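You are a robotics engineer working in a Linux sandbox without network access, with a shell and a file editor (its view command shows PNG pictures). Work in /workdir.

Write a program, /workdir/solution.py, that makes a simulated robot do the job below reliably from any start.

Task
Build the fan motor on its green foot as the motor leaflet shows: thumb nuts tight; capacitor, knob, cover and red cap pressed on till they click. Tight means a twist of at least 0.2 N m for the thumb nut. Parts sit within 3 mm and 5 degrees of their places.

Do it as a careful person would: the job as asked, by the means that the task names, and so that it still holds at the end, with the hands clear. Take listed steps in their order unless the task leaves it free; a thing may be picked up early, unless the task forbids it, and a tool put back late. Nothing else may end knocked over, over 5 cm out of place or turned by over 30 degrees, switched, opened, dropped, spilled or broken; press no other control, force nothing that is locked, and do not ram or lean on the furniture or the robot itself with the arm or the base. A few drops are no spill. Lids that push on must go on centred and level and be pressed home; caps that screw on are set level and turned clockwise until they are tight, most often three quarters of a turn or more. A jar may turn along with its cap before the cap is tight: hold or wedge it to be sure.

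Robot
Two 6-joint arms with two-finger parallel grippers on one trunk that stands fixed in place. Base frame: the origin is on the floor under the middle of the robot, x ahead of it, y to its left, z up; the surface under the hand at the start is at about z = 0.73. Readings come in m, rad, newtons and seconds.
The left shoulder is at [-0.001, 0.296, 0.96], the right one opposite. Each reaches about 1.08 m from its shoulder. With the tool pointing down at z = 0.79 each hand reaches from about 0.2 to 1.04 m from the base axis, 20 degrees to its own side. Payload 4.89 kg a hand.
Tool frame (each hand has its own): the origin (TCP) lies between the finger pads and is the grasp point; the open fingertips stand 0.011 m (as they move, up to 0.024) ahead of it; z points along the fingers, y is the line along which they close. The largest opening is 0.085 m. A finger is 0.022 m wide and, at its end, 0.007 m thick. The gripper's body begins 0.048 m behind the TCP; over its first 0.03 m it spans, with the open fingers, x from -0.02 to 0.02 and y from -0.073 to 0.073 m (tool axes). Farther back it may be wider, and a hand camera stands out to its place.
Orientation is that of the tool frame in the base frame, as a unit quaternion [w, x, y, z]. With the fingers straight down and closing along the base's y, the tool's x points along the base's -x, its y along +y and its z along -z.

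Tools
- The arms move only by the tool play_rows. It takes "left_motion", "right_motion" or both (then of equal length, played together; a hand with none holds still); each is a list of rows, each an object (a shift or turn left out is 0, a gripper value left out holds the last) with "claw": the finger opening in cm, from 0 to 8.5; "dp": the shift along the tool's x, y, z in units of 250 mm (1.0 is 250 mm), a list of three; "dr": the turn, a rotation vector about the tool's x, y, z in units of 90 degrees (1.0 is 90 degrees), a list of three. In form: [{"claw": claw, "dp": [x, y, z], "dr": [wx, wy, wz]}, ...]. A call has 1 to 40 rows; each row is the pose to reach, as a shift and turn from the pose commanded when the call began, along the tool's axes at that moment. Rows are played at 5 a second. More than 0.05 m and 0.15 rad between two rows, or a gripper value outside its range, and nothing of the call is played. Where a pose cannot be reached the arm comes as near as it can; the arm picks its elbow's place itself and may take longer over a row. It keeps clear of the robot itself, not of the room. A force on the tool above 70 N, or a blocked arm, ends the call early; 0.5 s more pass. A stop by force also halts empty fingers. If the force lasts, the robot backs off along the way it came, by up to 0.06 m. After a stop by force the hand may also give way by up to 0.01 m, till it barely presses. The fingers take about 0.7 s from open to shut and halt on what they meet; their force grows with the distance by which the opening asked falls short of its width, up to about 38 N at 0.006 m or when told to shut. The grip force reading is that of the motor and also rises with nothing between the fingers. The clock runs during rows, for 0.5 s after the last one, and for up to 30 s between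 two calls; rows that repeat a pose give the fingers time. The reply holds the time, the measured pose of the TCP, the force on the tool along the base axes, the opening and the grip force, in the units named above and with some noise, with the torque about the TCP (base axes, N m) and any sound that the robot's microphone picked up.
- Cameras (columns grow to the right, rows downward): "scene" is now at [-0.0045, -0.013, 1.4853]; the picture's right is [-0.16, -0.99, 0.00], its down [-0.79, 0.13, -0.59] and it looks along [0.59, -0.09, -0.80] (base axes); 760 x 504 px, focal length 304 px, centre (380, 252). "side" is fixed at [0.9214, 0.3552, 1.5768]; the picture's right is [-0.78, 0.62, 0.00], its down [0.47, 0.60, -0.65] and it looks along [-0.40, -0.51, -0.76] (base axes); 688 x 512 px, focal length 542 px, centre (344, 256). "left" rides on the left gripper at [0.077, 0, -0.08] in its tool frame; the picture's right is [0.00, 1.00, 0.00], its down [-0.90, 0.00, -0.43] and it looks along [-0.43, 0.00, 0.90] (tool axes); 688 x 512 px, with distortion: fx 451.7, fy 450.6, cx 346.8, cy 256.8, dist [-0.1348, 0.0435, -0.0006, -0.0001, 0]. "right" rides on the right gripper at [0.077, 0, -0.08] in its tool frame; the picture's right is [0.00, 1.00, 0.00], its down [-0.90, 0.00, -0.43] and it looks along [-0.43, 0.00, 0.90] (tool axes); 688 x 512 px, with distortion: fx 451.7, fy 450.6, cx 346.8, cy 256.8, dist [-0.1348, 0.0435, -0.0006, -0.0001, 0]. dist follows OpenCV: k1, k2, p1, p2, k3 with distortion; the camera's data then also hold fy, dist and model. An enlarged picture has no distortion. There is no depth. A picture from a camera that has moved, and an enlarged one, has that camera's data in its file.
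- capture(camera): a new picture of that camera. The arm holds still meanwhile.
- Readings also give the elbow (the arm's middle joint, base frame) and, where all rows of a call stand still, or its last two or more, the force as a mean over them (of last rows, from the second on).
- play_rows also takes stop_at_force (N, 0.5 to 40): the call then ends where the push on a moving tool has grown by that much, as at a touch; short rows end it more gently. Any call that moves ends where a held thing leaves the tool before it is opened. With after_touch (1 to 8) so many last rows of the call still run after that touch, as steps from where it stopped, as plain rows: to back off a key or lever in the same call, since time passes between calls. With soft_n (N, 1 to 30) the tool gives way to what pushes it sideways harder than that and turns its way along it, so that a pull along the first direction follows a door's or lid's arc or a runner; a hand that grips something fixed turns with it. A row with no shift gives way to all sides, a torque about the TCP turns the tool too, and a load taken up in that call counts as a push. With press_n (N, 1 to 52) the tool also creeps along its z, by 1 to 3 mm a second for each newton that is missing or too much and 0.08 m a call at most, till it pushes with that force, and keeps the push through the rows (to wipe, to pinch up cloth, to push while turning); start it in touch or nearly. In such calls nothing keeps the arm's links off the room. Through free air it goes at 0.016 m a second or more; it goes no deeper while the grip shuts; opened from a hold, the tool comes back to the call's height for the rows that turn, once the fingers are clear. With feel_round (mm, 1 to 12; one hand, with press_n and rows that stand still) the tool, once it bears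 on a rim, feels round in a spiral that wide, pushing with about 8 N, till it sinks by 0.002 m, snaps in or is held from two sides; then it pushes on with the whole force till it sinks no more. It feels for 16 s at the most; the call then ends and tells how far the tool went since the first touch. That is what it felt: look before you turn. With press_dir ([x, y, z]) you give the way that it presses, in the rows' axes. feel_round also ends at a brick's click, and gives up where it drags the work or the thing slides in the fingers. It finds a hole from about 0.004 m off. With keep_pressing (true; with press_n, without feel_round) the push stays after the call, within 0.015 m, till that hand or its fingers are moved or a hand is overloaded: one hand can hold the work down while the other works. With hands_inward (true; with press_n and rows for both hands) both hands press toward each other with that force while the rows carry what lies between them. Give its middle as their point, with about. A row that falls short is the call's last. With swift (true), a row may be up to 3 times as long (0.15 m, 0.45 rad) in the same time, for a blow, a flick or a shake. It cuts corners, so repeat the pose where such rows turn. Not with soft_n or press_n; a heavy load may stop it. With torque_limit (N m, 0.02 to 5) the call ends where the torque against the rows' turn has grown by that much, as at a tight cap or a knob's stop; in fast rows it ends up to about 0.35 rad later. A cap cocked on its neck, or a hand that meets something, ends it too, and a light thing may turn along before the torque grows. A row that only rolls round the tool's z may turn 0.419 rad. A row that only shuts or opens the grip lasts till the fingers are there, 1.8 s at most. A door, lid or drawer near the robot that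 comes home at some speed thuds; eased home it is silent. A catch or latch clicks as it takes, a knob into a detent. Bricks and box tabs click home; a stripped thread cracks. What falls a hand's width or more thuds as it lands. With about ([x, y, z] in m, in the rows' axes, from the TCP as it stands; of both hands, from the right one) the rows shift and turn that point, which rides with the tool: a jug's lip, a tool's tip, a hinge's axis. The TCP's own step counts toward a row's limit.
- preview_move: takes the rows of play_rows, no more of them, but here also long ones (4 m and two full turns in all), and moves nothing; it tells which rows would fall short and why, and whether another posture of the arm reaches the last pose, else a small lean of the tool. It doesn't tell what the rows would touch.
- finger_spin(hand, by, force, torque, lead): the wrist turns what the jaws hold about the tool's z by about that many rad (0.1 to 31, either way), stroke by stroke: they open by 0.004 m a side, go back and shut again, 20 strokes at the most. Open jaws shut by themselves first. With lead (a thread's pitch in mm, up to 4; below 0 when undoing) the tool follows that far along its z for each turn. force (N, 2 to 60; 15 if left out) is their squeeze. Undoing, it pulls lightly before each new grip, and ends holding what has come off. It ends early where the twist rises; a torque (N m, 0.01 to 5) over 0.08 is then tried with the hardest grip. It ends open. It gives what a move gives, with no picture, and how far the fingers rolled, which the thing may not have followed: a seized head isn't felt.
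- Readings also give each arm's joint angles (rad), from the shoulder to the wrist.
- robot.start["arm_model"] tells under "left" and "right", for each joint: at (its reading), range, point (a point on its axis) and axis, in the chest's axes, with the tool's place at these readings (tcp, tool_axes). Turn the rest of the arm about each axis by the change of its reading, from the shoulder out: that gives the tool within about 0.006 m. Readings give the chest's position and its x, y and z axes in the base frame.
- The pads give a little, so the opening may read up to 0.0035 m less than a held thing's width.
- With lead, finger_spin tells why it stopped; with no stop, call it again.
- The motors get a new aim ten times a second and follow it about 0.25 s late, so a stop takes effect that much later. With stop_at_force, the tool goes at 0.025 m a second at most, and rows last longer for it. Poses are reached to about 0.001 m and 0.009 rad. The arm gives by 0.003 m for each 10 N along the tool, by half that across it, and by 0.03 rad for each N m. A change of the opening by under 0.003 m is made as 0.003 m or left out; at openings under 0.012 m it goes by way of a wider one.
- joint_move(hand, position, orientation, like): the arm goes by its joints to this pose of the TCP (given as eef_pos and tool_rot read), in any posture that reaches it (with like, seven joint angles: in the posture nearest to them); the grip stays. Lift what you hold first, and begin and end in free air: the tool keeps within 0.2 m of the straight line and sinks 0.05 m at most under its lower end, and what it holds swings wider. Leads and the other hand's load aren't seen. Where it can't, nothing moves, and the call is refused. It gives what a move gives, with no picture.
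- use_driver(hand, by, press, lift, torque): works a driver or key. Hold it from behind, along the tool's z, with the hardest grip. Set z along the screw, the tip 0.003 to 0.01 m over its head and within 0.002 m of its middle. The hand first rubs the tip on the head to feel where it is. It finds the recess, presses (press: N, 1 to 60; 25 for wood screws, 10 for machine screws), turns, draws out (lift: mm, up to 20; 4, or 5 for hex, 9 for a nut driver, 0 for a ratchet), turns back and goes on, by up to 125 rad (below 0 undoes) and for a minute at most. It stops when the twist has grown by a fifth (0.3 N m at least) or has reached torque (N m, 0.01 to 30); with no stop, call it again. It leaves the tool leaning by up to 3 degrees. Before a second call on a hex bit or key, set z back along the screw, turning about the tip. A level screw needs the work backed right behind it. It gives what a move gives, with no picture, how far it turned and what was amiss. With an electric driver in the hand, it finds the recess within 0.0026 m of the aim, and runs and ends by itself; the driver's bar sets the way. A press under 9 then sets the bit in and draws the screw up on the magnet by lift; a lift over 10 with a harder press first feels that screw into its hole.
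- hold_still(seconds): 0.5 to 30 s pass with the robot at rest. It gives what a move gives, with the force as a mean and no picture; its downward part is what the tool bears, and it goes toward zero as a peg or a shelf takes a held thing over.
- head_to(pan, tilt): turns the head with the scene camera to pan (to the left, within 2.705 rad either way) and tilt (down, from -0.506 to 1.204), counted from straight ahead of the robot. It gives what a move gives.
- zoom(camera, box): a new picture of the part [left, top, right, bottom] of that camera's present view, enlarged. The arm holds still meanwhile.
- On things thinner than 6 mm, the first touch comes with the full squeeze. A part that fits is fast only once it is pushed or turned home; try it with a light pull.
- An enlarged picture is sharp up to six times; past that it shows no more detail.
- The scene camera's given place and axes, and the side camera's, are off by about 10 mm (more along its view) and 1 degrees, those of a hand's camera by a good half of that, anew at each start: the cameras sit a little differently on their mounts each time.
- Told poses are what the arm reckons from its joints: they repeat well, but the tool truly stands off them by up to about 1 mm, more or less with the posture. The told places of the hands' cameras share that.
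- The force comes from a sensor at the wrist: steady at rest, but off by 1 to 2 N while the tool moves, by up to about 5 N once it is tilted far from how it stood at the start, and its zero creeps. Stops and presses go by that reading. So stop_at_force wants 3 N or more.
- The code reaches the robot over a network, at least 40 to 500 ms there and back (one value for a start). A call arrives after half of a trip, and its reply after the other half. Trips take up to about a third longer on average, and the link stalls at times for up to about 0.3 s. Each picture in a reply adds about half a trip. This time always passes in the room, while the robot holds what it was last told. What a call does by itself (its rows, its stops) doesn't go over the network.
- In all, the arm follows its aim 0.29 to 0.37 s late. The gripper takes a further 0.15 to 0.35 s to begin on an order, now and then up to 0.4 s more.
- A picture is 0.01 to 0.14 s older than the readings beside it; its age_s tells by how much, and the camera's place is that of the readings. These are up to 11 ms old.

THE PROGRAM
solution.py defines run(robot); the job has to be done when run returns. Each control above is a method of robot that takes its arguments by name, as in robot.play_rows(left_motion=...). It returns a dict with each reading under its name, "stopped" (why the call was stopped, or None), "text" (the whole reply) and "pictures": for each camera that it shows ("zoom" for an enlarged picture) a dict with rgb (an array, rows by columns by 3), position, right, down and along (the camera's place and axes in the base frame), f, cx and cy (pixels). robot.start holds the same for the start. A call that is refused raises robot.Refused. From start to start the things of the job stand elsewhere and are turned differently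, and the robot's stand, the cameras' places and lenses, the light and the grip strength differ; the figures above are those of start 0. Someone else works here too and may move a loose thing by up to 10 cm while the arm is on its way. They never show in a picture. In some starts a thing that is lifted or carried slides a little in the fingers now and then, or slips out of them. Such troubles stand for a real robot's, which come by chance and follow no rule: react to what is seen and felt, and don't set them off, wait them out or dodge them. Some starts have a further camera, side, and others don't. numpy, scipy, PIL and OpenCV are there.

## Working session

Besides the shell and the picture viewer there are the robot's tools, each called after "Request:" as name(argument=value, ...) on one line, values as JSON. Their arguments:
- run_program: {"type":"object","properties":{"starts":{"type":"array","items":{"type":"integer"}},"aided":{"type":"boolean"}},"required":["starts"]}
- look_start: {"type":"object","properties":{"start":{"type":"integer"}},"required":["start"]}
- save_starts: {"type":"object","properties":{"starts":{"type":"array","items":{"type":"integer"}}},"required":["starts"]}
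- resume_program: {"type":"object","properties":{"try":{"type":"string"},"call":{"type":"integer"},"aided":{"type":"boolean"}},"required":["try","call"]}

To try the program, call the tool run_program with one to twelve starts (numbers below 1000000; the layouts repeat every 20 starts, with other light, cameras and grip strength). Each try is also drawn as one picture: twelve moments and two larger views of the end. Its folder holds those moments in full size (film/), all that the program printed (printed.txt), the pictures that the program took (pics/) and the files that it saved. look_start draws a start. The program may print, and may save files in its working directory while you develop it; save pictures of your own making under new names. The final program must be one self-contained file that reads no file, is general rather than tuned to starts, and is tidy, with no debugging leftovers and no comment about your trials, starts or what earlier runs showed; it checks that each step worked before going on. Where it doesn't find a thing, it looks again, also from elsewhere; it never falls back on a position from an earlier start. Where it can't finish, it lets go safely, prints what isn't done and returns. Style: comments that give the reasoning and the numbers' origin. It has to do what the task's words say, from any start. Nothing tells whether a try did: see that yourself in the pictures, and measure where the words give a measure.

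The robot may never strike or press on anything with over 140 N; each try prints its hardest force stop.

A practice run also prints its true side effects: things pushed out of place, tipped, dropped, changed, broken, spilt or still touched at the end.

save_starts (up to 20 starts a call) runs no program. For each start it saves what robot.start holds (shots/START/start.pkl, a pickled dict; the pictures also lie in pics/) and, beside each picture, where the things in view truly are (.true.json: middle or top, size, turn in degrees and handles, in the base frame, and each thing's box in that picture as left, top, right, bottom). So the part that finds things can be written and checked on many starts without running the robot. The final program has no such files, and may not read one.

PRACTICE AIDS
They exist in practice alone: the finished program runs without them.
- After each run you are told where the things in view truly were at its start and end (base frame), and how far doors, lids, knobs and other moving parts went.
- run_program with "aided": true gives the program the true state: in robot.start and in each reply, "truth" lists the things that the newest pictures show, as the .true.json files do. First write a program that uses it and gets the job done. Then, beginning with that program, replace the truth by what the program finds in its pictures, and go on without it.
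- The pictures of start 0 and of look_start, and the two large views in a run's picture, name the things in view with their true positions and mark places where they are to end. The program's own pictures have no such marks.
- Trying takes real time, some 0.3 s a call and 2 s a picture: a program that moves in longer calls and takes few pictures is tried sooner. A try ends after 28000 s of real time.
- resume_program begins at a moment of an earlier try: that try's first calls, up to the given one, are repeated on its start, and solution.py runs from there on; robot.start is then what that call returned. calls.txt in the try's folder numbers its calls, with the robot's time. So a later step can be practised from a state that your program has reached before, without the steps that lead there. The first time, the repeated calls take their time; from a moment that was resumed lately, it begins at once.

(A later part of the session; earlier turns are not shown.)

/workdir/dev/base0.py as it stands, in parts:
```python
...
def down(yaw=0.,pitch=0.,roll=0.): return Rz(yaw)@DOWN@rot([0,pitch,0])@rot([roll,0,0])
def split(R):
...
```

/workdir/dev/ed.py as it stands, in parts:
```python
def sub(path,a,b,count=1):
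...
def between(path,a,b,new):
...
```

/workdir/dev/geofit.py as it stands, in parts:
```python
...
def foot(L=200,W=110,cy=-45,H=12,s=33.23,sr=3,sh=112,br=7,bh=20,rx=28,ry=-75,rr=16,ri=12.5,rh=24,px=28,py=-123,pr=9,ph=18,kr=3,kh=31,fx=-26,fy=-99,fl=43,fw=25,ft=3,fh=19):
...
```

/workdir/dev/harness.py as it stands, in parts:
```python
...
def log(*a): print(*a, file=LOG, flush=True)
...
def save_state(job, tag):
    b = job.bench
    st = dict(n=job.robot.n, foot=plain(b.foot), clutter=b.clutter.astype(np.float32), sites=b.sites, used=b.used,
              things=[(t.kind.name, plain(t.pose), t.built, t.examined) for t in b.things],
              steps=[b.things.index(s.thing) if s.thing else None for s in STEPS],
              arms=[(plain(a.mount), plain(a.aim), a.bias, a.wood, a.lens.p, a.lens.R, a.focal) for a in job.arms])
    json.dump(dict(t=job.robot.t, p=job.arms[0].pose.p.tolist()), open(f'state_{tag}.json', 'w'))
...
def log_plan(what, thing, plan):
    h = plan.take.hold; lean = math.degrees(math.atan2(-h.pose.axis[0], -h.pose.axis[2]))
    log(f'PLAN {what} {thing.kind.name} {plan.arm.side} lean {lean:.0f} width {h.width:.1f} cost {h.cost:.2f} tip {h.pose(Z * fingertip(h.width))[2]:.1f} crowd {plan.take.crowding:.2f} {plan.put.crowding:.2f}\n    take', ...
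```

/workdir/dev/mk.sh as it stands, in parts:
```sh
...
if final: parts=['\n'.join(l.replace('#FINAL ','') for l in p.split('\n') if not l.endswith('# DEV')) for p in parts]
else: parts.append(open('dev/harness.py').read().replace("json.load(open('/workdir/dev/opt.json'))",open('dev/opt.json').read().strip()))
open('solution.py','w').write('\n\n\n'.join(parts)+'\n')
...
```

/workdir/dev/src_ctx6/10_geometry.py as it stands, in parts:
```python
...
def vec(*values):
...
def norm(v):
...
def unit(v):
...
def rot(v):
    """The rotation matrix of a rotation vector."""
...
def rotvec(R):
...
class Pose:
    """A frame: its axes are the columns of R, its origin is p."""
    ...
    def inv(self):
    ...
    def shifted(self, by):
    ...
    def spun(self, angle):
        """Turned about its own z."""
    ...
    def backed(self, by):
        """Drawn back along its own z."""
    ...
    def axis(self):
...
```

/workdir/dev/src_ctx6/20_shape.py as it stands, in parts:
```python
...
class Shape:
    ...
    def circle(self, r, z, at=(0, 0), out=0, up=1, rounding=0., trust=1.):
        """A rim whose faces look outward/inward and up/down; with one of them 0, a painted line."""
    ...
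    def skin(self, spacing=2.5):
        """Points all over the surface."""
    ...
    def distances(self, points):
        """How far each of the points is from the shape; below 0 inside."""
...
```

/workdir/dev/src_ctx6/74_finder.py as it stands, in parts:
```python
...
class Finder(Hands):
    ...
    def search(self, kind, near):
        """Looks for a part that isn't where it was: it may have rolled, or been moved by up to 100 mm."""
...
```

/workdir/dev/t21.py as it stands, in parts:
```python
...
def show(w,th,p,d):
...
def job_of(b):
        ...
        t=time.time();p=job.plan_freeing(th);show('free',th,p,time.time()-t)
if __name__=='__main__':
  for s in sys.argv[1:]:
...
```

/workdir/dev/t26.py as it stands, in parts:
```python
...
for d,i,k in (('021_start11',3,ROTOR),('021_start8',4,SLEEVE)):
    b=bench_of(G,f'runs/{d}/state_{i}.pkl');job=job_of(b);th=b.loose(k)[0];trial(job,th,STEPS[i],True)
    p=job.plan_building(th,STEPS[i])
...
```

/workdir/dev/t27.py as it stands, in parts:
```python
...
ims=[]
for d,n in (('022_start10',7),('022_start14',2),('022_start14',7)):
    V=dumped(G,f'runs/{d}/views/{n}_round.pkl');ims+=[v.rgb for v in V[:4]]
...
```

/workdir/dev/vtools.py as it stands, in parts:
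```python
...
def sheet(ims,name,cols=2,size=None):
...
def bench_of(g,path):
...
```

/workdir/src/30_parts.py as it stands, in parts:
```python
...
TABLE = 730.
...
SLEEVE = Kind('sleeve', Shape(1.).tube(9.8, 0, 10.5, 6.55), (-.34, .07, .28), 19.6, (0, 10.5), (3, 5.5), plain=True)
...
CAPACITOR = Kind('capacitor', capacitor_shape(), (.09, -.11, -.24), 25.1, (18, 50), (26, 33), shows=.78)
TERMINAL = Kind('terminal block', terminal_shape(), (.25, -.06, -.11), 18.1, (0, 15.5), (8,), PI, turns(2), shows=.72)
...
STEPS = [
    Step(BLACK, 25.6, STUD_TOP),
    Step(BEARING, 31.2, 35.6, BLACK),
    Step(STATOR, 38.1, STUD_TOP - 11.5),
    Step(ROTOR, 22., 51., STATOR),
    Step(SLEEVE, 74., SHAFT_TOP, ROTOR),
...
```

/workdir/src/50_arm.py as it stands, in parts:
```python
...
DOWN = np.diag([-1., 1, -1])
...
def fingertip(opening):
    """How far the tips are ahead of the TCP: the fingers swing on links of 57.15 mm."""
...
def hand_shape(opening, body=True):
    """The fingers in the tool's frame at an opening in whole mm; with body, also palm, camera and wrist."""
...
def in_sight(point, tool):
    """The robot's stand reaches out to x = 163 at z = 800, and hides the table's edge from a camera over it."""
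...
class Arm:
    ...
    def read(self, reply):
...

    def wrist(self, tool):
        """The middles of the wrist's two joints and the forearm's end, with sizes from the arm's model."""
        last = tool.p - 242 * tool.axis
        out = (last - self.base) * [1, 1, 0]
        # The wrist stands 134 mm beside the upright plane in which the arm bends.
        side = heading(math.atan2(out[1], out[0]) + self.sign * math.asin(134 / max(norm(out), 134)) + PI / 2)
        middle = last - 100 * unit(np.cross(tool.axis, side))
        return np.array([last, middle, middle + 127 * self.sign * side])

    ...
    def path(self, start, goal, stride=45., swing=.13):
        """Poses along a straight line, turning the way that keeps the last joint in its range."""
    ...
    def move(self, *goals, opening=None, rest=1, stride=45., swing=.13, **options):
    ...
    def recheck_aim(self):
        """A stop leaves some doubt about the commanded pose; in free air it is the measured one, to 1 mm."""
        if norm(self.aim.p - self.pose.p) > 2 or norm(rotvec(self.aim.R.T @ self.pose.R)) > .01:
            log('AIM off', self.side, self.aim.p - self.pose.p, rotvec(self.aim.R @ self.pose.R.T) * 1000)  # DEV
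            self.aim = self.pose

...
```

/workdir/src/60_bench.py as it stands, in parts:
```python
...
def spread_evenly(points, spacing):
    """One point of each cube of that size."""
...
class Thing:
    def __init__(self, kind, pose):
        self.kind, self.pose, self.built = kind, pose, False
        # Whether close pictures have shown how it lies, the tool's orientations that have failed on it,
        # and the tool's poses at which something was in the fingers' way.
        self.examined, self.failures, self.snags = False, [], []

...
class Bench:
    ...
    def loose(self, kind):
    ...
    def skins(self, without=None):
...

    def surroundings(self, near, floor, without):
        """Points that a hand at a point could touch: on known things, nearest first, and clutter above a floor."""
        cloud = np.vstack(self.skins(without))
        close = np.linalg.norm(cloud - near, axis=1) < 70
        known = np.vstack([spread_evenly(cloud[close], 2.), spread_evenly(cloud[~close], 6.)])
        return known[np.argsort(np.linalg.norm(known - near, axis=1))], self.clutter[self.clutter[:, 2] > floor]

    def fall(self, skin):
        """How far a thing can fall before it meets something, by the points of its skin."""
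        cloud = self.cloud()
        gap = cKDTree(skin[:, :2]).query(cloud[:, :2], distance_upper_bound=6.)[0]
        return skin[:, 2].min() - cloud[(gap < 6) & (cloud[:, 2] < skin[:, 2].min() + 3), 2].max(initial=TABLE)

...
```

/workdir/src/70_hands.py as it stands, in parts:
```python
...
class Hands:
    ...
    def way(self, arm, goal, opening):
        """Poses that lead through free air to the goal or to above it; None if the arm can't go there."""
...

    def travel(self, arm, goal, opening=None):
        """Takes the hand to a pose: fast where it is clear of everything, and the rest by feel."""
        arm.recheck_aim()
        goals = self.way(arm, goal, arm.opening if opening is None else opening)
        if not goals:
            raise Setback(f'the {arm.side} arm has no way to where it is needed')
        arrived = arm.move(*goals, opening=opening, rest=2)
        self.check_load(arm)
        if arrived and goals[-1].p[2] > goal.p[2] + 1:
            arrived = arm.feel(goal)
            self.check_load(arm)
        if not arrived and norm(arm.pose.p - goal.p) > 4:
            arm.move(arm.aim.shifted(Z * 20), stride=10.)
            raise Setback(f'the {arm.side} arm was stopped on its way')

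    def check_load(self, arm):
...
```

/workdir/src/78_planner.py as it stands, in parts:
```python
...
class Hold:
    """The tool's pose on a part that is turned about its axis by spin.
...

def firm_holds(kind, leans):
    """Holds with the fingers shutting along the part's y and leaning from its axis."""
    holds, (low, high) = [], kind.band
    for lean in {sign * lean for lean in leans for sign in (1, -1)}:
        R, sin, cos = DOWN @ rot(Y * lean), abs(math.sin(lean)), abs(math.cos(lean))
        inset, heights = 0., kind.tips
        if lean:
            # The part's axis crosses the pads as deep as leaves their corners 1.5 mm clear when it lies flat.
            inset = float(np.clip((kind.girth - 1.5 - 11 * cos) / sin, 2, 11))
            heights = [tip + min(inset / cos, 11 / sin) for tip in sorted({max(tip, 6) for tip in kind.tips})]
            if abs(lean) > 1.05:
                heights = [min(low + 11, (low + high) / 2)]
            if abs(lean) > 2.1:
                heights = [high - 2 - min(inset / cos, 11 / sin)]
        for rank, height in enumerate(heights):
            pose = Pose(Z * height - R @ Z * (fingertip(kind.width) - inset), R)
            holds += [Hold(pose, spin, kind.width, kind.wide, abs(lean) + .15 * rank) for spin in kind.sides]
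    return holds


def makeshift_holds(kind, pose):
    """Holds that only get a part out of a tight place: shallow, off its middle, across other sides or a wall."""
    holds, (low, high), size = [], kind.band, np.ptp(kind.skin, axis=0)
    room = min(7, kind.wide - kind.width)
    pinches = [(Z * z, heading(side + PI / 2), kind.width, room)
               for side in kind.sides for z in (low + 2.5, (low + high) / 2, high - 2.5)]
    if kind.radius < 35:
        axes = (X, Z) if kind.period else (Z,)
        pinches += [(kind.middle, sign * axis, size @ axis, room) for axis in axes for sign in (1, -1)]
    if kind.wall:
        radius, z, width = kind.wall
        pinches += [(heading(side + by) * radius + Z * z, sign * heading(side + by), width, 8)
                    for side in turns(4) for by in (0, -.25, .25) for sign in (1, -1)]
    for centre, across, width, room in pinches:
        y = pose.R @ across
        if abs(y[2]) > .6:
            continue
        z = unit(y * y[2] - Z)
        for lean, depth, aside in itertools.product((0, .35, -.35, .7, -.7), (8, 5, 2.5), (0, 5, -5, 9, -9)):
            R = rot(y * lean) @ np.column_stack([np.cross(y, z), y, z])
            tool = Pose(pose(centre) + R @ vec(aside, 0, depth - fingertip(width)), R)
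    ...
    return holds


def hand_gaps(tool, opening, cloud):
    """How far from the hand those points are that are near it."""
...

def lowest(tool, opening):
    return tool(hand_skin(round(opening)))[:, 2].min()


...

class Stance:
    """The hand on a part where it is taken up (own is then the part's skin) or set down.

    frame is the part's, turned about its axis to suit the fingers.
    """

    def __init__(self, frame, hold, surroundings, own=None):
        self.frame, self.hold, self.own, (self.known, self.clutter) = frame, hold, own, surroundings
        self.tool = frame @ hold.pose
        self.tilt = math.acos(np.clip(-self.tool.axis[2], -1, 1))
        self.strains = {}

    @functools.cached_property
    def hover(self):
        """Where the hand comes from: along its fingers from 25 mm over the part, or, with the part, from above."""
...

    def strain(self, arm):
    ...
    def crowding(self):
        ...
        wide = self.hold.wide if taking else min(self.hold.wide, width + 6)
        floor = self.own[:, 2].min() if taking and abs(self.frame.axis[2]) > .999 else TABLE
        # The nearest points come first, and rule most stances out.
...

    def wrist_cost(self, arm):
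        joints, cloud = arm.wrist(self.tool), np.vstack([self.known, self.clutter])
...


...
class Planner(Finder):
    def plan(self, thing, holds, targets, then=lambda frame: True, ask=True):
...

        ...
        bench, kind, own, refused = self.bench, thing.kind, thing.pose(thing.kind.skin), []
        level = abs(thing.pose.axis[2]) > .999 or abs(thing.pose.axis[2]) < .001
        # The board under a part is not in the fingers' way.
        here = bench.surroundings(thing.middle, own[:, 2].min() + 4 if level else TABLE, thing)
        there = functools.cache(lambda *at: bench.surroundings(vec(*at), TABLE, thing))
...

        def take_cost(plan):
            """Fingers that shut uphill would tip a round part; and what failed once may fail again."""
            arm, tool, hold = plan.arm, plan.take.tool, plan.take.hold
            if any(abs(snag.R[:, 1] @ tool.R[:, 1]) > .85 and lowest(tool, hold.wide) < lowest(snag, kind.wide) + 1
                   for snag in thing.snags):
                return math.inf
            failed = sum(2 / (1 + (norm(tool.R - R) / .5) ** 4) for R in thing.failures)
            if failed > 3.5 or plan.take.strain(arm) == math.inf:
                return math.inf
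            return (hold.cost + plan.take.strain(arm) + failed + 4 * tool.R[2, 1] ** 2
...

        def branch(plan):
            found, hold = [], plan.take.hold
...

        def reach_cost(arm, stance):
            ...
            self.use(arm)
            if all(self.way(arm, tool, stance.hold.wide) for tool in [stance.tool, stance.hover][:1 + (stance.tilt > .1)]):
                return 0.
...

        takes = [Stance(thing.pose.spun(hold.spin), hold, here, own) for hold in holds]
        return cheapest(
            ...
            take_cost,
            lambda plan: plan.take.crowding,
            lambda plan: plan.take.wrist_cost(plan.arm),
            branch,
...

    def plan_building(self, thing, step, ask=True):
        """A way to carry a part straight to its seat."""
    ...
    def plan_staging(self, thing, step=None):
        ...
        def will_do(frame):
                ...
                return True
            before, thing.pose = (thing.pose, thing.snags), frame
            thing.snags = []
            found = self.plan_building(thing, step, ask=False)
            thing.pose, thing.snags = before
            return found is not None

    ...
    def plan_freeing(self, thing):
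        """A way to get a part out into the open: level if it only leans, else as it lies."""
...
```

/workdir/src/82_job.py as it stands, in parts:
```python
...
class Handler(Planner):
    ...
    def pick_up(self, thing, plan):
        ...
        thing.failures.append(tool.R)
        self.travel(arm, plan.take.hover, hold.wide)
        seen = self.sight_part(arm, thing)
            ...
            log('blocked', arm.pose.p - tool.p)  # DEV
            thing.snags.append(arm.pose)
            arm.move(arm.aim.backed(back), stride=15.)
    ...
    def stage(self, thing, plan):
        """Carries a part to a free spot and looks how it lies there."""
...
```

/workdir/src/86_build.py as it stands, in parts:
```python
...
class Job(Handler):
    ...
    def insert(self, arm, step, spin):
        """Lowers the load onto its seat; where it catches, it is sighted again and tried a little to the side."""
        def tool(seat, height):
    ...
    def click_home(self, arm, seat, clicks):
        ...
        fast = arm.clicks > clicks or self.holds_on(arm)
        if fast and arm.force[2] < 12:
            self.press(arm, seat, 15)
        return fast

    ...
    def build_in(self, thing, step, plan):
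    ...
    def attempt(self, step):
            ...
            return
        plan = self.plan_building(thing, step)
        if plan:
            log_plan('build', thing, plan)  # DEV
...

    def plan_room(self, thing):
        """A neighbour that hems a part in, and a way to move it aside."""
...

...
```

View /workdir/pics/t.png

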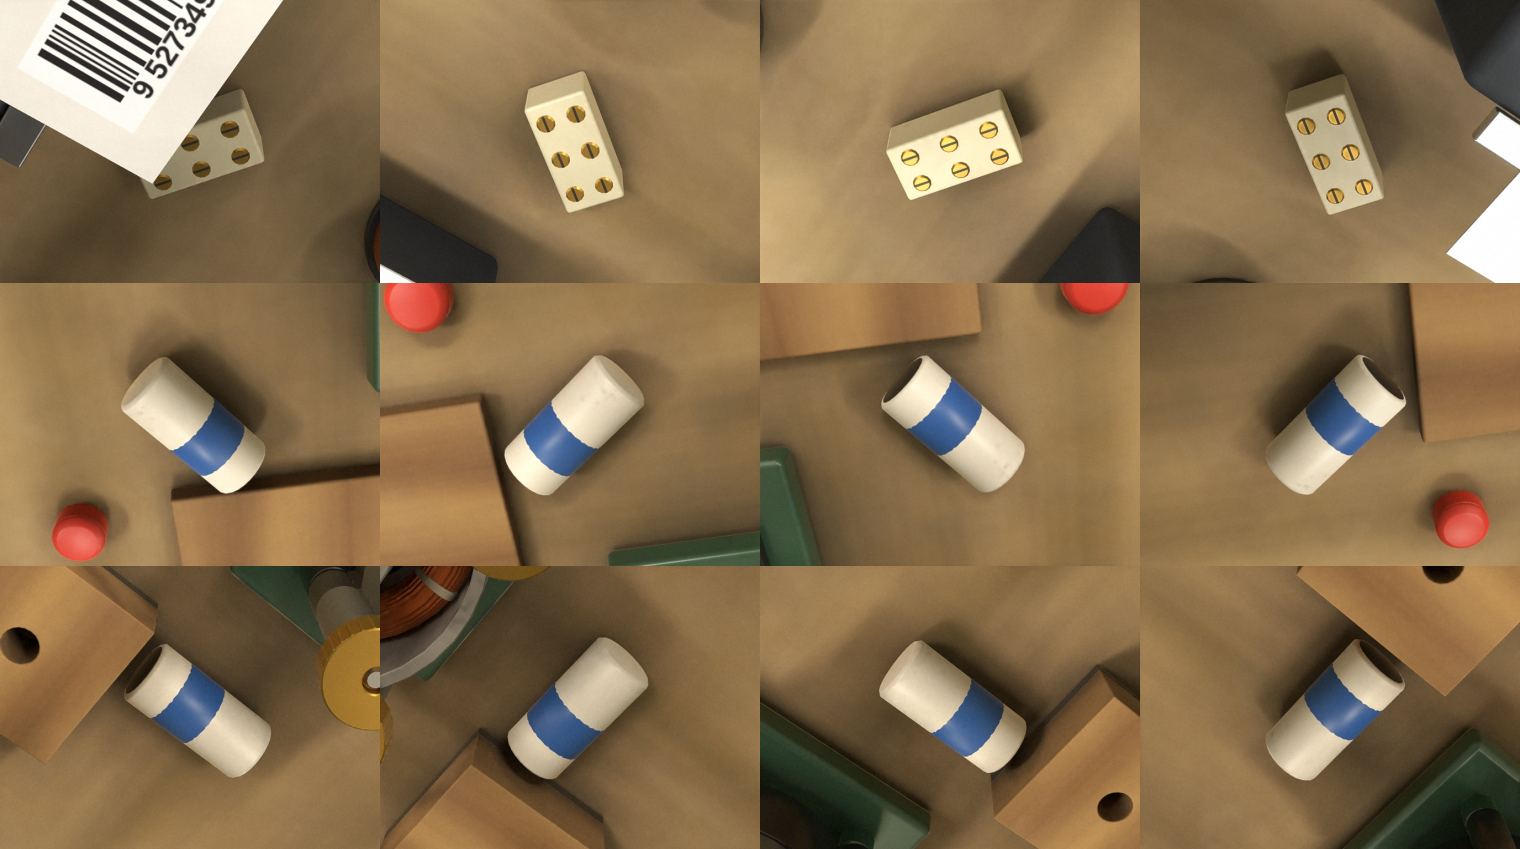

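```bash
cd /workdir && cat > dev/t28.py <<'E'
import sys;sys.path.insert(0,'dev')
from t21 import *
def top(b,at,extra=(),R=95,s=2):
    im=np.zeros((2*R*s,2*R*s,3),np.uint8)
    def put(p,c=None,r=2):
        p=p[np.argsort(p[:,2])]
        col=cv2.applyColorMap(np.uint8(np.clip(np.sqrt(np.maximum(p[:,2:]-730,0)/100),0,1)*255),cv2.COLORMAP_TURBO)[:,0,::-1] if len(p) else []
        for q,k in zip(p,col): cv2.circle(im,(int((at[1]+R-q[1])*s),int((at[0]+R-q[0])*s)),r,c or k.tolist(),-1)
    for sk in b.skins(): put(sk,(90,90,90),1)
    put(b.clutter)
    for e in extra: put(e,(255,255,255),1)
    return im
if __name__=='__main__':
  ims=[]
  for d,i,k in [('022_start10',13,TERMINAL)]+[(f'022_start{s}',12,CAPACITOR) for s in (14,8,11,17,18,19)]+[('022_start17',4,SLEEVE)]:
    b=bench_of(G,f'runs/{d}/state_{i}.pkl');job=job_of(b);th=b.loose(k)[0];p=job.plan_building(th,STEPS[i])
    pts=p.take.tool(hand_shape(round(p.take.hold.wide)).skin(3));im=top(b,th.middle,[pts[pts[:,2]<(745 if k is not TERMINAL else 800)]])
    bl=[l.strip() for l in open(f'runs/{d}/log.txt').read().split(f'== state {i} ')[1].split('== state')[0].split('\n') if l.startswith('blocked')]
    print(d,k.name,round(p.take.crowding,2),bl);ims.append(im)
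  sheet(ims,'t',4)
E
python dev/t28.py
```

```text
022_start10 terminal block 3.57 ['blocked [ 8.   11.87 12.91]']
022_start14 capacitor 1.1 ['blocked [ 3.62 -4.02  7.24]', 'blocked [17.97  0.43 27.57]', 'blocked [ 0.4  10.69 27.3 ]']
022_start8 capacitor 0.5 ['blocked [-3.04  0.82  4.46]']
022_start11 capacitor 2.89 ['blocked [10.62 -4.37 10.86]']
022_start17 capacitor 2.74 ['blocked [43.74  1.62 32.11]']
022_start18 capacitor 2.0 ['blocked [19.21  2.16 27.5 ]']
022_start19 capacitor 0.01 ['blocked [ 0.15 -7.46  7.67]']
022_start17 sleeve 0.1 ['blocked [ 0.85 -0.06  3.51]', 'blocked [0.27 0.9  3.73]']
```

View /workdir/pics/t.png

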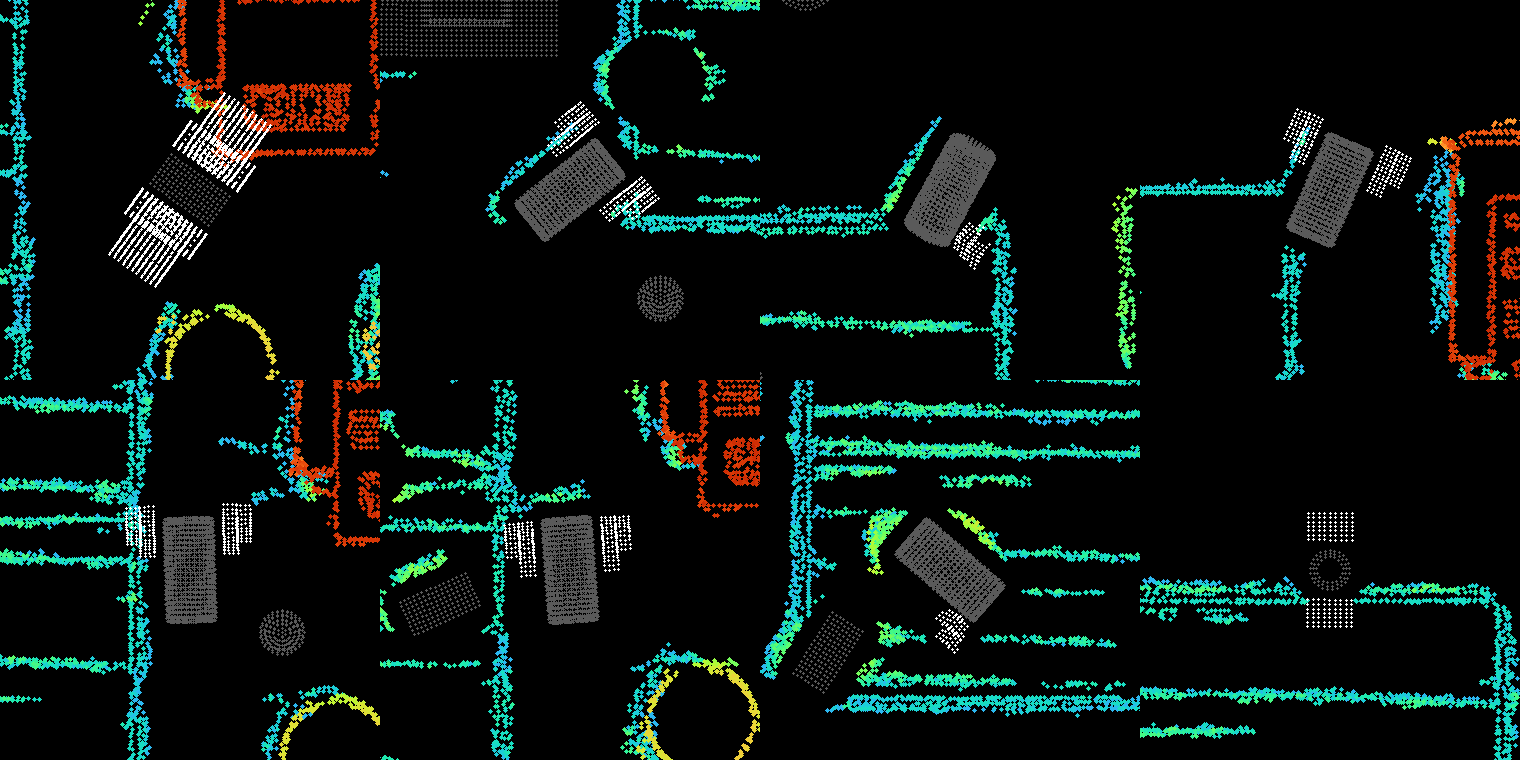

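```bash
cd /workdir && python - <<'E'
import glob,re
ok=[];bad=[]
for d in sorted(glob.glob('runs/02[12]_*')):
    T=open(d+'/log.txt').read().split('\nPLAN ')[1:]
    for t in T:
        c=float(re.search(r'crowd (\S+)',t)[1])
        if 'at grasp' in t: ok.append((c,t[:22]))
        elif 'blocked [' in t or 'stopped on its way' in t: bad.append((c,t[:22]))
print(len(ok),[x for x in sorted(ok,reverse=True) if x[0]>.7]);print(sorted(bad,reverse=True))
E
for a in "22.19 14" "21.5 12"; do set -- $a; LG=1 W=210 dev/lg $1 | grep -B7 "has no way" | grep -v "^#" | tail -8; done;  LG=1 W=200 dev/lg 22.19 "== state 15" 400 | awk '/== state 16/{exit} 1' | grep "PLAN\|hover\|SETB\|claw=0.00\|left the\|at grasp\|^examine" | cut -c1-170
```

```text
341 [(3.02, 'build rotor left lean '), (2.2, 'build capacitor right '), (1.39, 'stage capacitor left l'), (1.3, 'build terminal block r'), (1.09, 'build capacitor left l'), (1.07, 'build capacitor left l'), (1.04, 'build terminal block r'), (1.0, 'build capacitor left l'), (0.93, 'stage capacitor right '), (0.9, 'stage capacitor right '), (0.9, 'build sleeve right lea'), (0.89, 'stage capacitor right '), (0.87, 'build cover left lean '), (0.82, 'stage terminal block r'), (0.82, 'build terminal block r'), (0.81, 'build capacitor right '), (0.79, 'build terminal block r'), (0.73, 'build thumb nut right '), (0.73, 'build capacitor right '), (0.73, 'build capacitor left l')]
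[(4.05, 'build terminal block r'), (4.05, 'build terminal block r'), (4.05, 'build terminal block r'), (4.05, 'build terminal block r'), (4.05, 'build terminal block r'), (3.57, 'build terminal block r'), (3.57, 'build terminal block r'), (3.57, 'build terminal block r'), (3.57, 'build terminal block r'), (2.89, 'build capacitor right '), (2.74, 'build capacitor right '), (2.0, 'build capacitor right '), (1.41, 'stage capacitor left l'), (1.1, 'stage capacitor right '), (1.1, 'build capacitor right '), (0.92, 'build capacitor left l'), (0.82, 'build capacitor right '), (0.59, 'build capacitor left l'), (0.57, 'build sleeve right lea'), (0.56, 'stage terminal block r'), (0.53, 'build capacitor left l'), (0.36, 'build capacitor right '), (0.1, 'build sleeve right lea')]
    take [ 296.76 -333.56  760.29] lean [-0.  0.] yaw -15.0 
    put [426.35 -93.17 860.62] lean [-0. -0.] yaw 0.3
AIM off left [ 1.41  0.31 -0.3 ] [  4.07   1.3  -11.9 ]
       left hand would fall short: row 12, 13, 14 (row 12: the arm would meet the other arm; short by 0.011 m and 0.087 rad; no clear posture reaches the last pose from here; it does with the tool turned by [-0
       left hand would fall short: row 5, 6 (row 5: the arm would meet the other arm; short by 0.031 m and 0.017 rad; no clear posture reaches the last pose from here; it does with the tool turned by [-0.244, 0
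SETBACK the left arm has no way to where it is needed
PLAN build capacitor left lean -36 width 25.1 cost 0.62 tip 27.5 crowd 1.53 0.00
    take [ 479.27 -142.32  763.73] lean [ 24.57 -48.62] yaw -153.2 
    put [580.18   8.06 793.38] lean [ 25.01 -25.23] yaw 44.8
       left hand would fall short: row 3, 4 (row 3: the arm would meet the other arm; short by 0.031 m and 0.105 rad; no clear posture reaches the last pose from here; it does with the tool turned by [0.14, 0.0
       left hand would fall short: row 4, 5 (row 4: the arm would meet the other arm; short by 0.022 m and 0.14 rad; no clear posture reaches the last pose from here; it does with the tool turned by [0.14, 0.07
SETBACK the left arm has no way to where it is needed
PLAN stage collar left lean -17 width 30.2 cost 0.30 tip 6.9 crowd 0.00 0.00
hover: merit 1.12 colour 1.00 flip [101] moved [ 0.58 -0.18  0.14] [ 250.34 -269.07  730.14] lean [-0.06 -0.03] yaw -0.0
at grasp: err [-0.13  0.1   0.2 ]
#1139 [3131s +3.1] play_rows {} L n=2 claw=0.00 t=1726.1 p=[ 247.8 -266.1  763.8] f=[-1.2, 1.9, 9.1] tq=[-0.06, 0.04, -0.01] w=0.0 g=29.1
SETBACK the collar is not in the fingers
examine collar 3 [ 249.87 -269.33  733.82] [(336, 1.23, '[ 251.46 -274.78  733.78]', 0), (336, 1.23, '[ 251.46 -274.78  733.79]', 0), (336, 1.23, '[ 251.46 -274.77  733.8
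PLAN stage collar left lean -17 width 30.2 cost 0.30 tip 6.9 crowd 0.00 0.00
hover: merit 1.17 colour 1.00 flip [105] moved [0.45 0.21 0.15] [ 251.9  -274.57  730.15] lean [-0.07 -0.03] yaw -83.1
at grasp: err [-0.1   0.24 -0.32]
#1188 [3219s +2.8] play_rows {} L n=2 claw=0.00 t=1789.0 p=[ 249.9 -270.8  763.8] f=[0.2, 1.3, 1.9] tq=[-0.11, 0.03, -0.02] w=0.0 g=31.3
       stopped in row 2 (left hand): the held thing left the tool; the commanded pose is now the measured one
SETBACK the collar is not in the fingers
examine collar 3 [ 251.64 -274.66  733.82] [(339, 1.24, '[ 246.32 -273.72  734.08]', 0), (338, 1.24, '[ 246.32 -273.72  734.08]', 0), (337, 1.24, '[ 246.32 -273.72  734.0
PLAN stage collar left lean -17 width 30.2 cost 0.30 tip 6.9 crowd 0.00 0.00
hover: merit 1.16 colour 1.00 flip [103] moved [ 0.17 -0.45  0.16] [ 246.48 -274.16  730.16] lean [-0.07  0.  ] yaw -0.1
at grasp: err [0.1  0.05 0.08]
#1239 [3320s +2.4] play_rows {} L n=2 claw=0.00 t=1856.5 p=[ 246.5 -270.   760.9] f=[0.3, 1.4, 2.9] tq=[-0.15, 0.09, -0.02] w=28.9 g=39.7
       stopped in row 2 (left hand): the held thing left the tool; the commanded pose is now the measured one
SETBACK the collar is not in the fingers
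examine collar 4 [589.58 -49.84 733.9 ] [(306, 0.95, '[597.56 -39.57 735.05]', 0), (306, 0.95, '[597.56 -39.57 735.05]', 0), (303, 0.94, '[597.56 -39.56 735.06]', 0)]
PLAN build collar left lean -0 width 30.2 cost 0.00 tip 2.0 crowd 0.00 0.41
hover: merit 0.97 colour 0.84 flip [110] moved [0.83 0.21 0.12] [598.39 -39.36 730.12] lean [-0.02 -0.04] yaw 0.0
at grasp: err [ 0.42 -0.11  0.19]
#1270 [3393s +2.4] play_rows {} L n=2 claw=0.00 t=1904.9 p=[598.6 -39.5 756.1] f=[0.3, 1.1, 0.6] tq=[-0.14, 0.07, -0.02] w=28.9 g=39.0
```

```bash
cd /workdir && python - <<'E'
import sys;sys.path.insert(0,'dev')
from ed import *
sub('50',"> 2 or norm(rotvec(self.aim.R.T @ self.pose.R)) > .01:","> 3 or norm(rotvec(self.aim.R.T @ self.pose.R)) > .015:")
sub('50',"in free air it is the measured one, to 1 mm.","in free air it is nearly the measured one.")
between('78','def firm_holds','def makeshift_holds','''def firm_holds(kind, leans):
    """Holds with the fingers shutting along the part's y and leaning from its axis."""
    holds, (low, high) = [], kind.band
    for lean in {sign * lean for lean in leans for sign in (1, -1)}:
        R, sin, cos = DOWN @ rot(Y * lean), abs(math.sin(lean)), abs(math.cos(lean))
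        inset, heights, shallow = 0., kind.tips, 0.
        if lean:
            # The part's axis crosses the pads as deep as leaves their corners 1.5 mm clear when it lies flat.
            inset = float(np.clip((kind.girth - 1.5 - 11 * cos) / sin, 2, 11))
            beyond = min(inset / cos, 11 / sin)
            if abs(lean) > 2.1:
                heights = [high - 2 - beyond]
            elif abs(lean) > 1.05:
                heights = [min(low + 11, (low + high) / 2)]
            else:
                # When it stands, the lower corners must clear the table as well.
                tips = sorted({max(tip, 2 + max(11 - inset * sin / cos, 0) * sin) for tip in kind.tips})
                heights, shallow = [tip + beyond for tip in tips], max(tips[0] + 4 - high, 0)
        for rank, height in enumerate(heights):
            pose = Pose(Z * height - R @ Z * (fingertip(kind.width) - inset), R)
            holds += [Hold(pose, spin, kind.width, kind.wide, abs(lean) + .15 * rank + shallow) for spin in kind.sides]
    return holds


''')
between('78','class Stance:','    @functools.cached_property\n    def hover','''class Stance:
    """The hand on a part where it is taken up (thing is then given, with its skin as own) or set down.

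    frame is the part's, turned about its axis to suit the fingers.
    """

    def __init__(self, frame, hold, surroundings, thing=None, own=None):
        self.frame, self.hold, self.thing, self.own = frame, hold, thing, own
        self.known, self.clutter, self.walls = surroundings
        self.tool = frame @ hold.pose
        self.tilt = math.acos(np.clip(-self.tool.axis[2], -1, 1))
        self.strains = {}

''')
between('78',"        floor = self.own[:, 2].min() if taking","    def wrist_cost",'''        floor = self.own[:, 2].min() if taking and lies_level(self.frame) else TABLE
        # The nearest points come first, and rule most stances out.
        if lowest(tool, width) < floor + .7 or hand_gaps(tool, wide, self.known[:700]).min() < self.hold.gap:
            return math.inf
        if taking and hand_gaps(tool, wide, self.own).min() < .3:
            return math.inf
        spare, hits, wall_hits = 7.5, 0., 0
        for back, opening in [(0, wide), (0, width)] + [(20, wide), (45, wide)] * (taking and self.tilt > .1):
            spare = min(spare, hand_gaps(tool.backed(back), opening, self.known).min() - self.hold.gap)
            # The clutter is known to 2 mm only and has stray points, so it counts by how much of it is in the way.
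            hits = max(hits, np.clip(.4 - hand_gaps(tool.backed(back), opening, self.clutter) / 10, 0, 1).sum())
            wall_hits = max(wall_hits, np.sum(hand_gaps(tool.backed(back), opening, self.walls) < 1))
            if spare < 0 or hits > 60:
                return math.inf
        return 2 / (spare + .5) - .25 + .1 * hits + min(.2 * wall_hits, 3)

    @functools.cached_property
    def doubt(self):
        """What failed once may fail again: a like turn of the hand, or fingers where they have met something."""
        tool, wide = self.tool, round(self.hold.wide)
        failed = sum(2 / (1 + (norm(tool.R - R) / .5) ** 4) for R in self.thing.failures)
        for ends in self.thing.snags:
            below = (ends[:, None] - Z * vec(0, 6, 12, 18)[:, None]).reshape(-1, 3)
            gaps = [hand_shape(wide).distances(tool.backed(back).inv()(below)) for back in (0, 15, 30)]
            met = np.mean(np.min(gaps, 0).reshape(len(ends), -1).min(1) < 1.5)
            alike = abs(unit(ends[1] - ends[0]) @ tool.R[:, 1]) > .85 and lowest(tool, wide) < ends[:, 2].min() + 1
            failed += math.inf if met > .8 else 4 * met + alike
        return failed if failed < 3.8 or self.thing.snags else math.inf

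''')
sub('78',"def lowest(tool, opening):",'''def lies_level(pose):
    return not .001 < abs(pose.axis[2]) < .999


def lowest(tool, opening):''')
sub('78',"        level = abs(thing.pose.axis[2]) > .999 or abs(thing.pose.axis[2]) < .001\n","")
sub('78',"own[:, 2].min() + 4 if level else TABLE","own[:, 2].min() + 4 if lies_level(thing.pose) else TABLE")
between('78',"        def take_cost(plan):","        def branch(plan):",'''        def take_cost(plan):
            """Fingers that shut uphill would tip a round part."""
            arm, take = plan.arm, plan.take
            if take.strain(arm) == math.inf:
                return math.inf
            return (take.hold.cost + take.strain(arm) + 4 * take.tool.R[2, 1] ** 2
                    + .1 * (norm(arm.aim.p - arm.rest.p) < 30) + 3 * (not in_sight(thing.middle, take.hover)))

''')
sub('78',"for tool in [stance.tool, stance.hover][:1 + (stance.tilt > .1)]):","for tool in (stance.tool, stance.hover)):")
sub('78',"Stance(thing.pose.spun(hold.spin), hold, here, own)","Stance(thing.pose.spun(hold.spin), hold, here, thing, own)")
sub('78',"            lambda plan: plan.take.crowding,\n","            lambda plan: plan.take.doubt,\n            lambda plan: plan.take.crowding,\n")
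sub('78',"""            before, thing.pose = (thing.pose, thing.snags), frame
            thing.snags = []
            found = self.plan_building(thing, step, ask=False)
            thing.pose, thing.snags = before
""","""            before = thing.pose, thing.failures, thing.snags
            thing.pose, thing.failures, thing.snags = frame, [], []
            found = self.plan_building(thing, step, ask=False)
            thing.pose, thing.failures, thing.snags = before
""")
s=open('src/78_planner.py').read().rstrip('\n')+'''

    def plan_next(self, thing, step):
        """(plan, whether it builds the part in). A stage on the way is added where it is needed or clearly safer."""
        best = math.inf, None, False
        for extra, find in ((0., self.plan_building), (.7, self.plan_staging), (.9, lambda *_: self.plan_freeing(thing))):
            plan = find(thing, step) if extra < best[0] else None
            if plan:
                best = min(best, (extra + plan.take.crowding + plan.take.doubt, plan, not extra), key=first)
        return best[1:]
'''
open('src/78_planner.py','w').write(s)
between('60','    def surroundings','    def fall','''    def surroundings(self, near, floor, without):
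        """Points that a hand at a point could touch: on known things, nearest first; on clutter above a floor;
        and under the clutter's edges, where there mostly are walls."""
        cloud, clutter = np.vstack(self.skins(without)), self.clutter[self.clutter[:, 2] > floor]
        close = np.linalg.norm(cloud - near, axis=1) < 70
        known = np.vstack([spread_evenly(cloud[close], 2.), spread_evenly(cloud[~close], 6.)])
        edges = spread_evenly(clutter[np.linalg.norm((clutter - near)[:, :2], axis=1) < 150], 5.)
        walls = np.vstack([edges - Z * depth for depth in range(10, 150, 5)])
        walls = spread_evenly(walls[walls[:, 2] > floor + 5], 5.)
        return known[np.argsort(np.linalg.norm(known - near, axis=1))], clutter, walls

''')
sub('60',"and the tool's poses at which something was in the fingers' way.","and where the fingers' ends were when something was in their way.")
sub('50',"    def wrist(self, tool):",'''    def finger_ends(self):
        y, z = self.opening / 2 + 3.5, fingertip(self.opening)
        return self.pose(vec(*((x, side * y, z) for x in (-9, 0, 9) for side in (-1, 1))))

    def wrist(self, tool):''')
sub('82',"thing.snags.append(arm.pose)","thing.snags.append(arm.finger_ends())")
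sub('70',"""        if not arrived and norm(arm.pose.p - goal.p) > 4:
            arm.move""","""        if not arrived and norm(arm.pose.p - goal.p) > 4:
            if snags is not None:
                snags.append(arm.finger_ends())
            arm.move""")
sub('70',"def travel(self, arm, goal, opening=None):","def travel(self, arm, goal, opening=None, snags=None):")
sub('82',"self.travel(arm, plan.take.hover, hold.wide)","self.travel(arm, plan.take.hover, hold.wide, thing.snags)")
between('86',"        plan = self.plan_building(thing, step)\n        if plan:","    def plan_room",'''        plan, at_once = self.plan_next(thing, step)
        if at_once:
            log_plan('build', thing, plan)  # DEV
            self.build_in(thing, step, plan)
            return
        if not plan:
            thing, plan = self.plan_room(thing)
        log_plan('stage', thing, plan)  # DEV
        self.stage(thing, plan)

''')
between('86',"        if fast and arm.force[2] < 12:","        return fast",'''        if fast and (arm.force[2] < 12 or self.height(arm, seat) > .7):
            # The hand springs back after a stop and may draw the part up a little; 4.5 mm make about 15 N.
            sink = arm.aim.p[2] - arm.pose.p[2] + max(self.height(arm, seat), 0) + 4.5
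            arm.move(arm.aim.shifted(-Z * max(sink, 0)), stop_at_force=40.)
            log(f'home: height {self.height(arm, seat):.2f}', arm.force)  # DEV
''')
sub('dev/harness.py',"crowd {plan.take.crowding:.2f} {plan.put.crowding:.2f}","crowd {plan.take.crowding:.2f} {plan.put.crowding:.2f} doubt {plan.take.doubt:.1f}")
E
cat > dev/t29.py <<'E'
# whole-job planning on state_0 of runs:  t29.py RUN.START ...
import sys;sys.path.insert(0,'dev')
from t21 import *
for a in sys.argv[1:]:
    r,s=a.split('.');b=bench_of(G,'runs/%03d_start%s/state_0.pkl'%(int(r),s));job=job_of(b);print(a);T=time.time()
    for st in STEPS:
        loose=sorted(b.loose(st.kind),key=lambda t:norm(t.middle-b.foot.p))
        if not loose: continue
        th=loose[0];t=time.time();p,once=job.plan_next(th,st)
        if not once or p.take.crowding>.9 or p.put.crowding>1 or time.time()-t>6: show('build' if once else 'stage',th,p,time.time()-t)
        th.pose=b.foot@st.seat;th.built=True
    print('   total %.0f s'%(time.time()-T),flush=True)
E
(python dev/t29.py 22.10 22.14 22.8 22.11 22.17 22.18 22.19 22.7 > /tmp/a.txt 2>&1 &) ; timeout 560 python dev/t29.py 21.1 21.6 21.9 21.13 21.4 21.5 22.15 22.16 > /tmp/b.txt 2>&1; sleep 15; cat /tmp/a.txt /tmp/b.txt
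```

```text
22.10
   build bearing [733.9  31.1 735. ] 0 left lean -0 w 32 cost 0.1 low 5.5 tilts 0 0 crowd 0.00 1.55 1.3s
   stage bearing [ 631.3 -313.7  741.1] 24 right lean -0 w 32 cost 0.1 low 7.0 tilts 24 0 crowd 0.04 0.00 1.0s
   stage terminal block [ 588.5 -390.8  737.5] 0 right lean 0 w 36 cost 0.8 low 2.5 tilts 0 0 crowd 0.13 0.00 1.4s
   total 10 s
22.14
   build bearing [443.2 -52.5 745.6] 0 left lean -0 w 32 cost 0.1 low 16.1 tilts 0 0 crowd 0.03 1.55 1.2s
   stage capacitor [389.3  -9.4 742.6] 90 left lean 90 w 25 cost 1.0 low 2.7 tilts 15 15 crowd 0.02 0.00 4.0s
   build cover [ 504.2 -191.5  751.4] 0 right lean -0 w 33 cost 0.1 low 24.1 tilts 0 0 crowd 1.39 0.05 2.5s
   total 13 s
22.8
   build bearing [ 355.1 -152.1  745.1] 0 left lean -0 w 32 cost 0.1 low 15.7 tilts 0 0 crowd 0.00 1.55 0.9s
   build cover [ 437.8 -163.8  751. ] 0 right lean -0 w 33 cost 0.1 low 23.6 tilts 0 0 crowd 1.08 0.05 2.0s
   total 12 s
22.11
   build bearing [698.2 -45.8 735. ] 0 right lean -0 w 32 cost 0.1 low 5.5 tilts 0 0 crowd 0.00 1.55 1.5s
   stage rotor [778.1  49.7 751.7] 90 left lean 90 w 12 cost 1.7 low 13.2 tilts 30 30 crowd 1.14 0.00 21.2s
   stage capacitor [ 676.3 -475.8  742.6] 90 right lean 90 w 52 cost 0.8 low 7.5 tilts 0 0 crowd 0.30 0.00 2.9s
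   total 31 s
22.17
   build bearing [445.7 -21.3 735. ] 0 left lean -0 w 32 cost 0.1 low 5.5 tilts 0 0 crowd 0.00 1.55 1.0s
   stage silver end shield [495.4 305.  751. ] 0 right lean -17 w 26 cost 0.3 low 31.3 tilts 17 17 crowd 0.00 0.00 0.7s
   stage capacitor [ 542.5 -332.2  742.6] 90 right lean 90 w 52 cost 0.5 low 4.5 tilts 0 0 crowd 0.00 0.00 2.9s
   build terminal block [ 399.9 -187.   737.5] 0 left lean -0 w 18 cost 0.0 low 7.8 tilts 0 0 crowd 0.98 0.61 2.4s
   stage cover [ 400.2 -253.4  745.1] 12 left lean 0 w 49 cost 0.8 low 3.6 tilts 12 1 crowd 0.00 0.00 1.3s
   stage fan [624.4 325.6 740. ] 0 left lean 17 w 26 cost 0.3 low 13.8 tilts 17 17 crowd 0.00 0.00 2.2s
   total 18 s
22.18
   build bearing [513.3 186.9 735. ] 0 right lean -0 w 32 cost 0.1 low 5.5 tilts 0 0 crowd 0.00 1.55 1.3s
   build thumb nut [ 575.  -237.9  747.6] 0 right lean -0 w 24 cost 0.0 low 16.6 tilts 0 0 crowd 0.92 0.07 8.3s
   stage capacitor [ 524.1 -339.7  742.6] 90 right lean -90 w 25 cost 1.6 low 1.5 tilts 0 0 crowd 0.12 0.00 1.5s
   build terminal block [ 507.  -274.7  749.4] 0 right lean -0 w 18 cost 0.0 low 19.8 tilts 0 0 crowd 1.03 0.61 1.3s
   total 19 s
22.19
   build bearing [ 287.6 -448.2  735. ] 0 left lean -0 w 32 cost 0.1 low 5.5 tilts 0 0 crowd 0.00 1.55 0.9s
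21.1
   build bearing [282.2 -36.4 735. ] 0 left lean -0 w 32 cost 0.1 low 5.5 tilts 0 0 crowd 0.00 1.55 1.3s
   stage thumb nut [340.1 -79.9 742.4] 90 right lean 70 w 24 cost 0.9 low 3.9 tilts 20 20 crowd 0.12 0.00 3.7s
   stage capacitor [ 241.4 -307.3  742.6] 90 left lean -72 w 25 cost 1.2 low 1.5 tilts 18 18 crowd 0.17 0.00 0.9s
   stage terminal block [ 538.6 -223.6  743.3] 19 right lean 0 w 36 cost 1.1 low 0.7 tilts 24 8 crowd 0.00 0.00 1.9s
   total 14 s
21.6
   build bearing [ 532.3 -179.   744.9] 0 left lean -0 w 32 cost 0.1 low 15.4 tilts 0 0 crowd 0.00 1.55 0.9s
   stage capacitor [438.1 -54.9 742.6] 90 right lean 90 w 52 cost 0.5 low 4.5 tilts 0 0 crowd 0.36 0.00 3.2s
   stage cover [530.7 -80.6 746. ] 26 right lean 0 w 49 cost 0.8 low 7.2 tilts 20 5 crowd 0.79 0.00 1.6s
   total 12 s
21.9
   build bearing [ 428.1 -274.8  735. ] 0 left lean -0 w 32 cost 0.1 low 5.5 tilts 0 0 crowd 0.00 1.55 1.2s
   stage thumb nut [ 620.4 -183.8  740.5] 48 right lean -17 w 24 cost 0.3 low 3.8 tilts 31 17 crowd 0.37 0.00 5.9s
   stage capacitor [ 451.5 -158.6  742.6] 90 left lean 90 w 52 cost 0.5 low 4.5 tilts 0 0 crowd 0.00 0.00 2.6s
   stage cover [ 475.7 -421.   745.7] 13 right lean -0 w 33 cost 0.0 low 10.5 tilts 13 0 crowd 0.00 0.00 0.6s
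   total 16 s
21.13
   build bearing [ 671.1 -206.9  745.7] 0 right lean -0 w 32 cost 0.1 low 16.2 tilts 0 0 crowd 0.06 1.55 1.0s
   build capacitor [ 722.2 -338.1  742.6] 90 right lean 56 w 25 cost 1.1 low 1.5 tilts 34 56 crowd 1.02 0.00 5.2s
   build terminal block [475.5 -70.2 737.5] 0 right lean -0 w 18 cost 0.0 low 7.8 tilts 0 0 crowd 1.63 0.61 2.4s
   total 15 s
21.4
   build bearing [513.8  36.8 735. ] 0 left lean -0 w 32 cost 0.1 low 5.5 tilts 0 0 crowd 0.00 1.55 1.3s
   total 8 s
21.5
   build bearing [704.4 -20.  735. ] 0 right lean -0 w 32 cost 0.1 low 5.5 tilts 0 0 crowd 0.00 1.55 1.3s
   stage capacitor [ 498.1 -133.3  752.7] 90 right lean 90 w 25 cost 0.7 low 14.7 tilts 0 0 crowd 0.30 0.00 3.0s
   total 11 s
22.15
   build bearing [660.6 -14.3 735. ] 0 left lean -0 w 32 cost 0.1 low 5.5 tilts 0 0 crowd 0.00 1.55 1.0s
   total 8 s
22.16
   build bearing [ 635.6 -103.9  735. ] 0 left lean -0 w 32 cost 0.1 low 5.5 tilts 0 0 crowd 0.00 1.55 1.3s
   stage terminal block [ 582.9 -371.5  748.5] 0 right lean 0 w 36 cost 0.8 low 13.5 tilts 0 0 crowd 0.14 0.00 1.2s
   total 10 s
```

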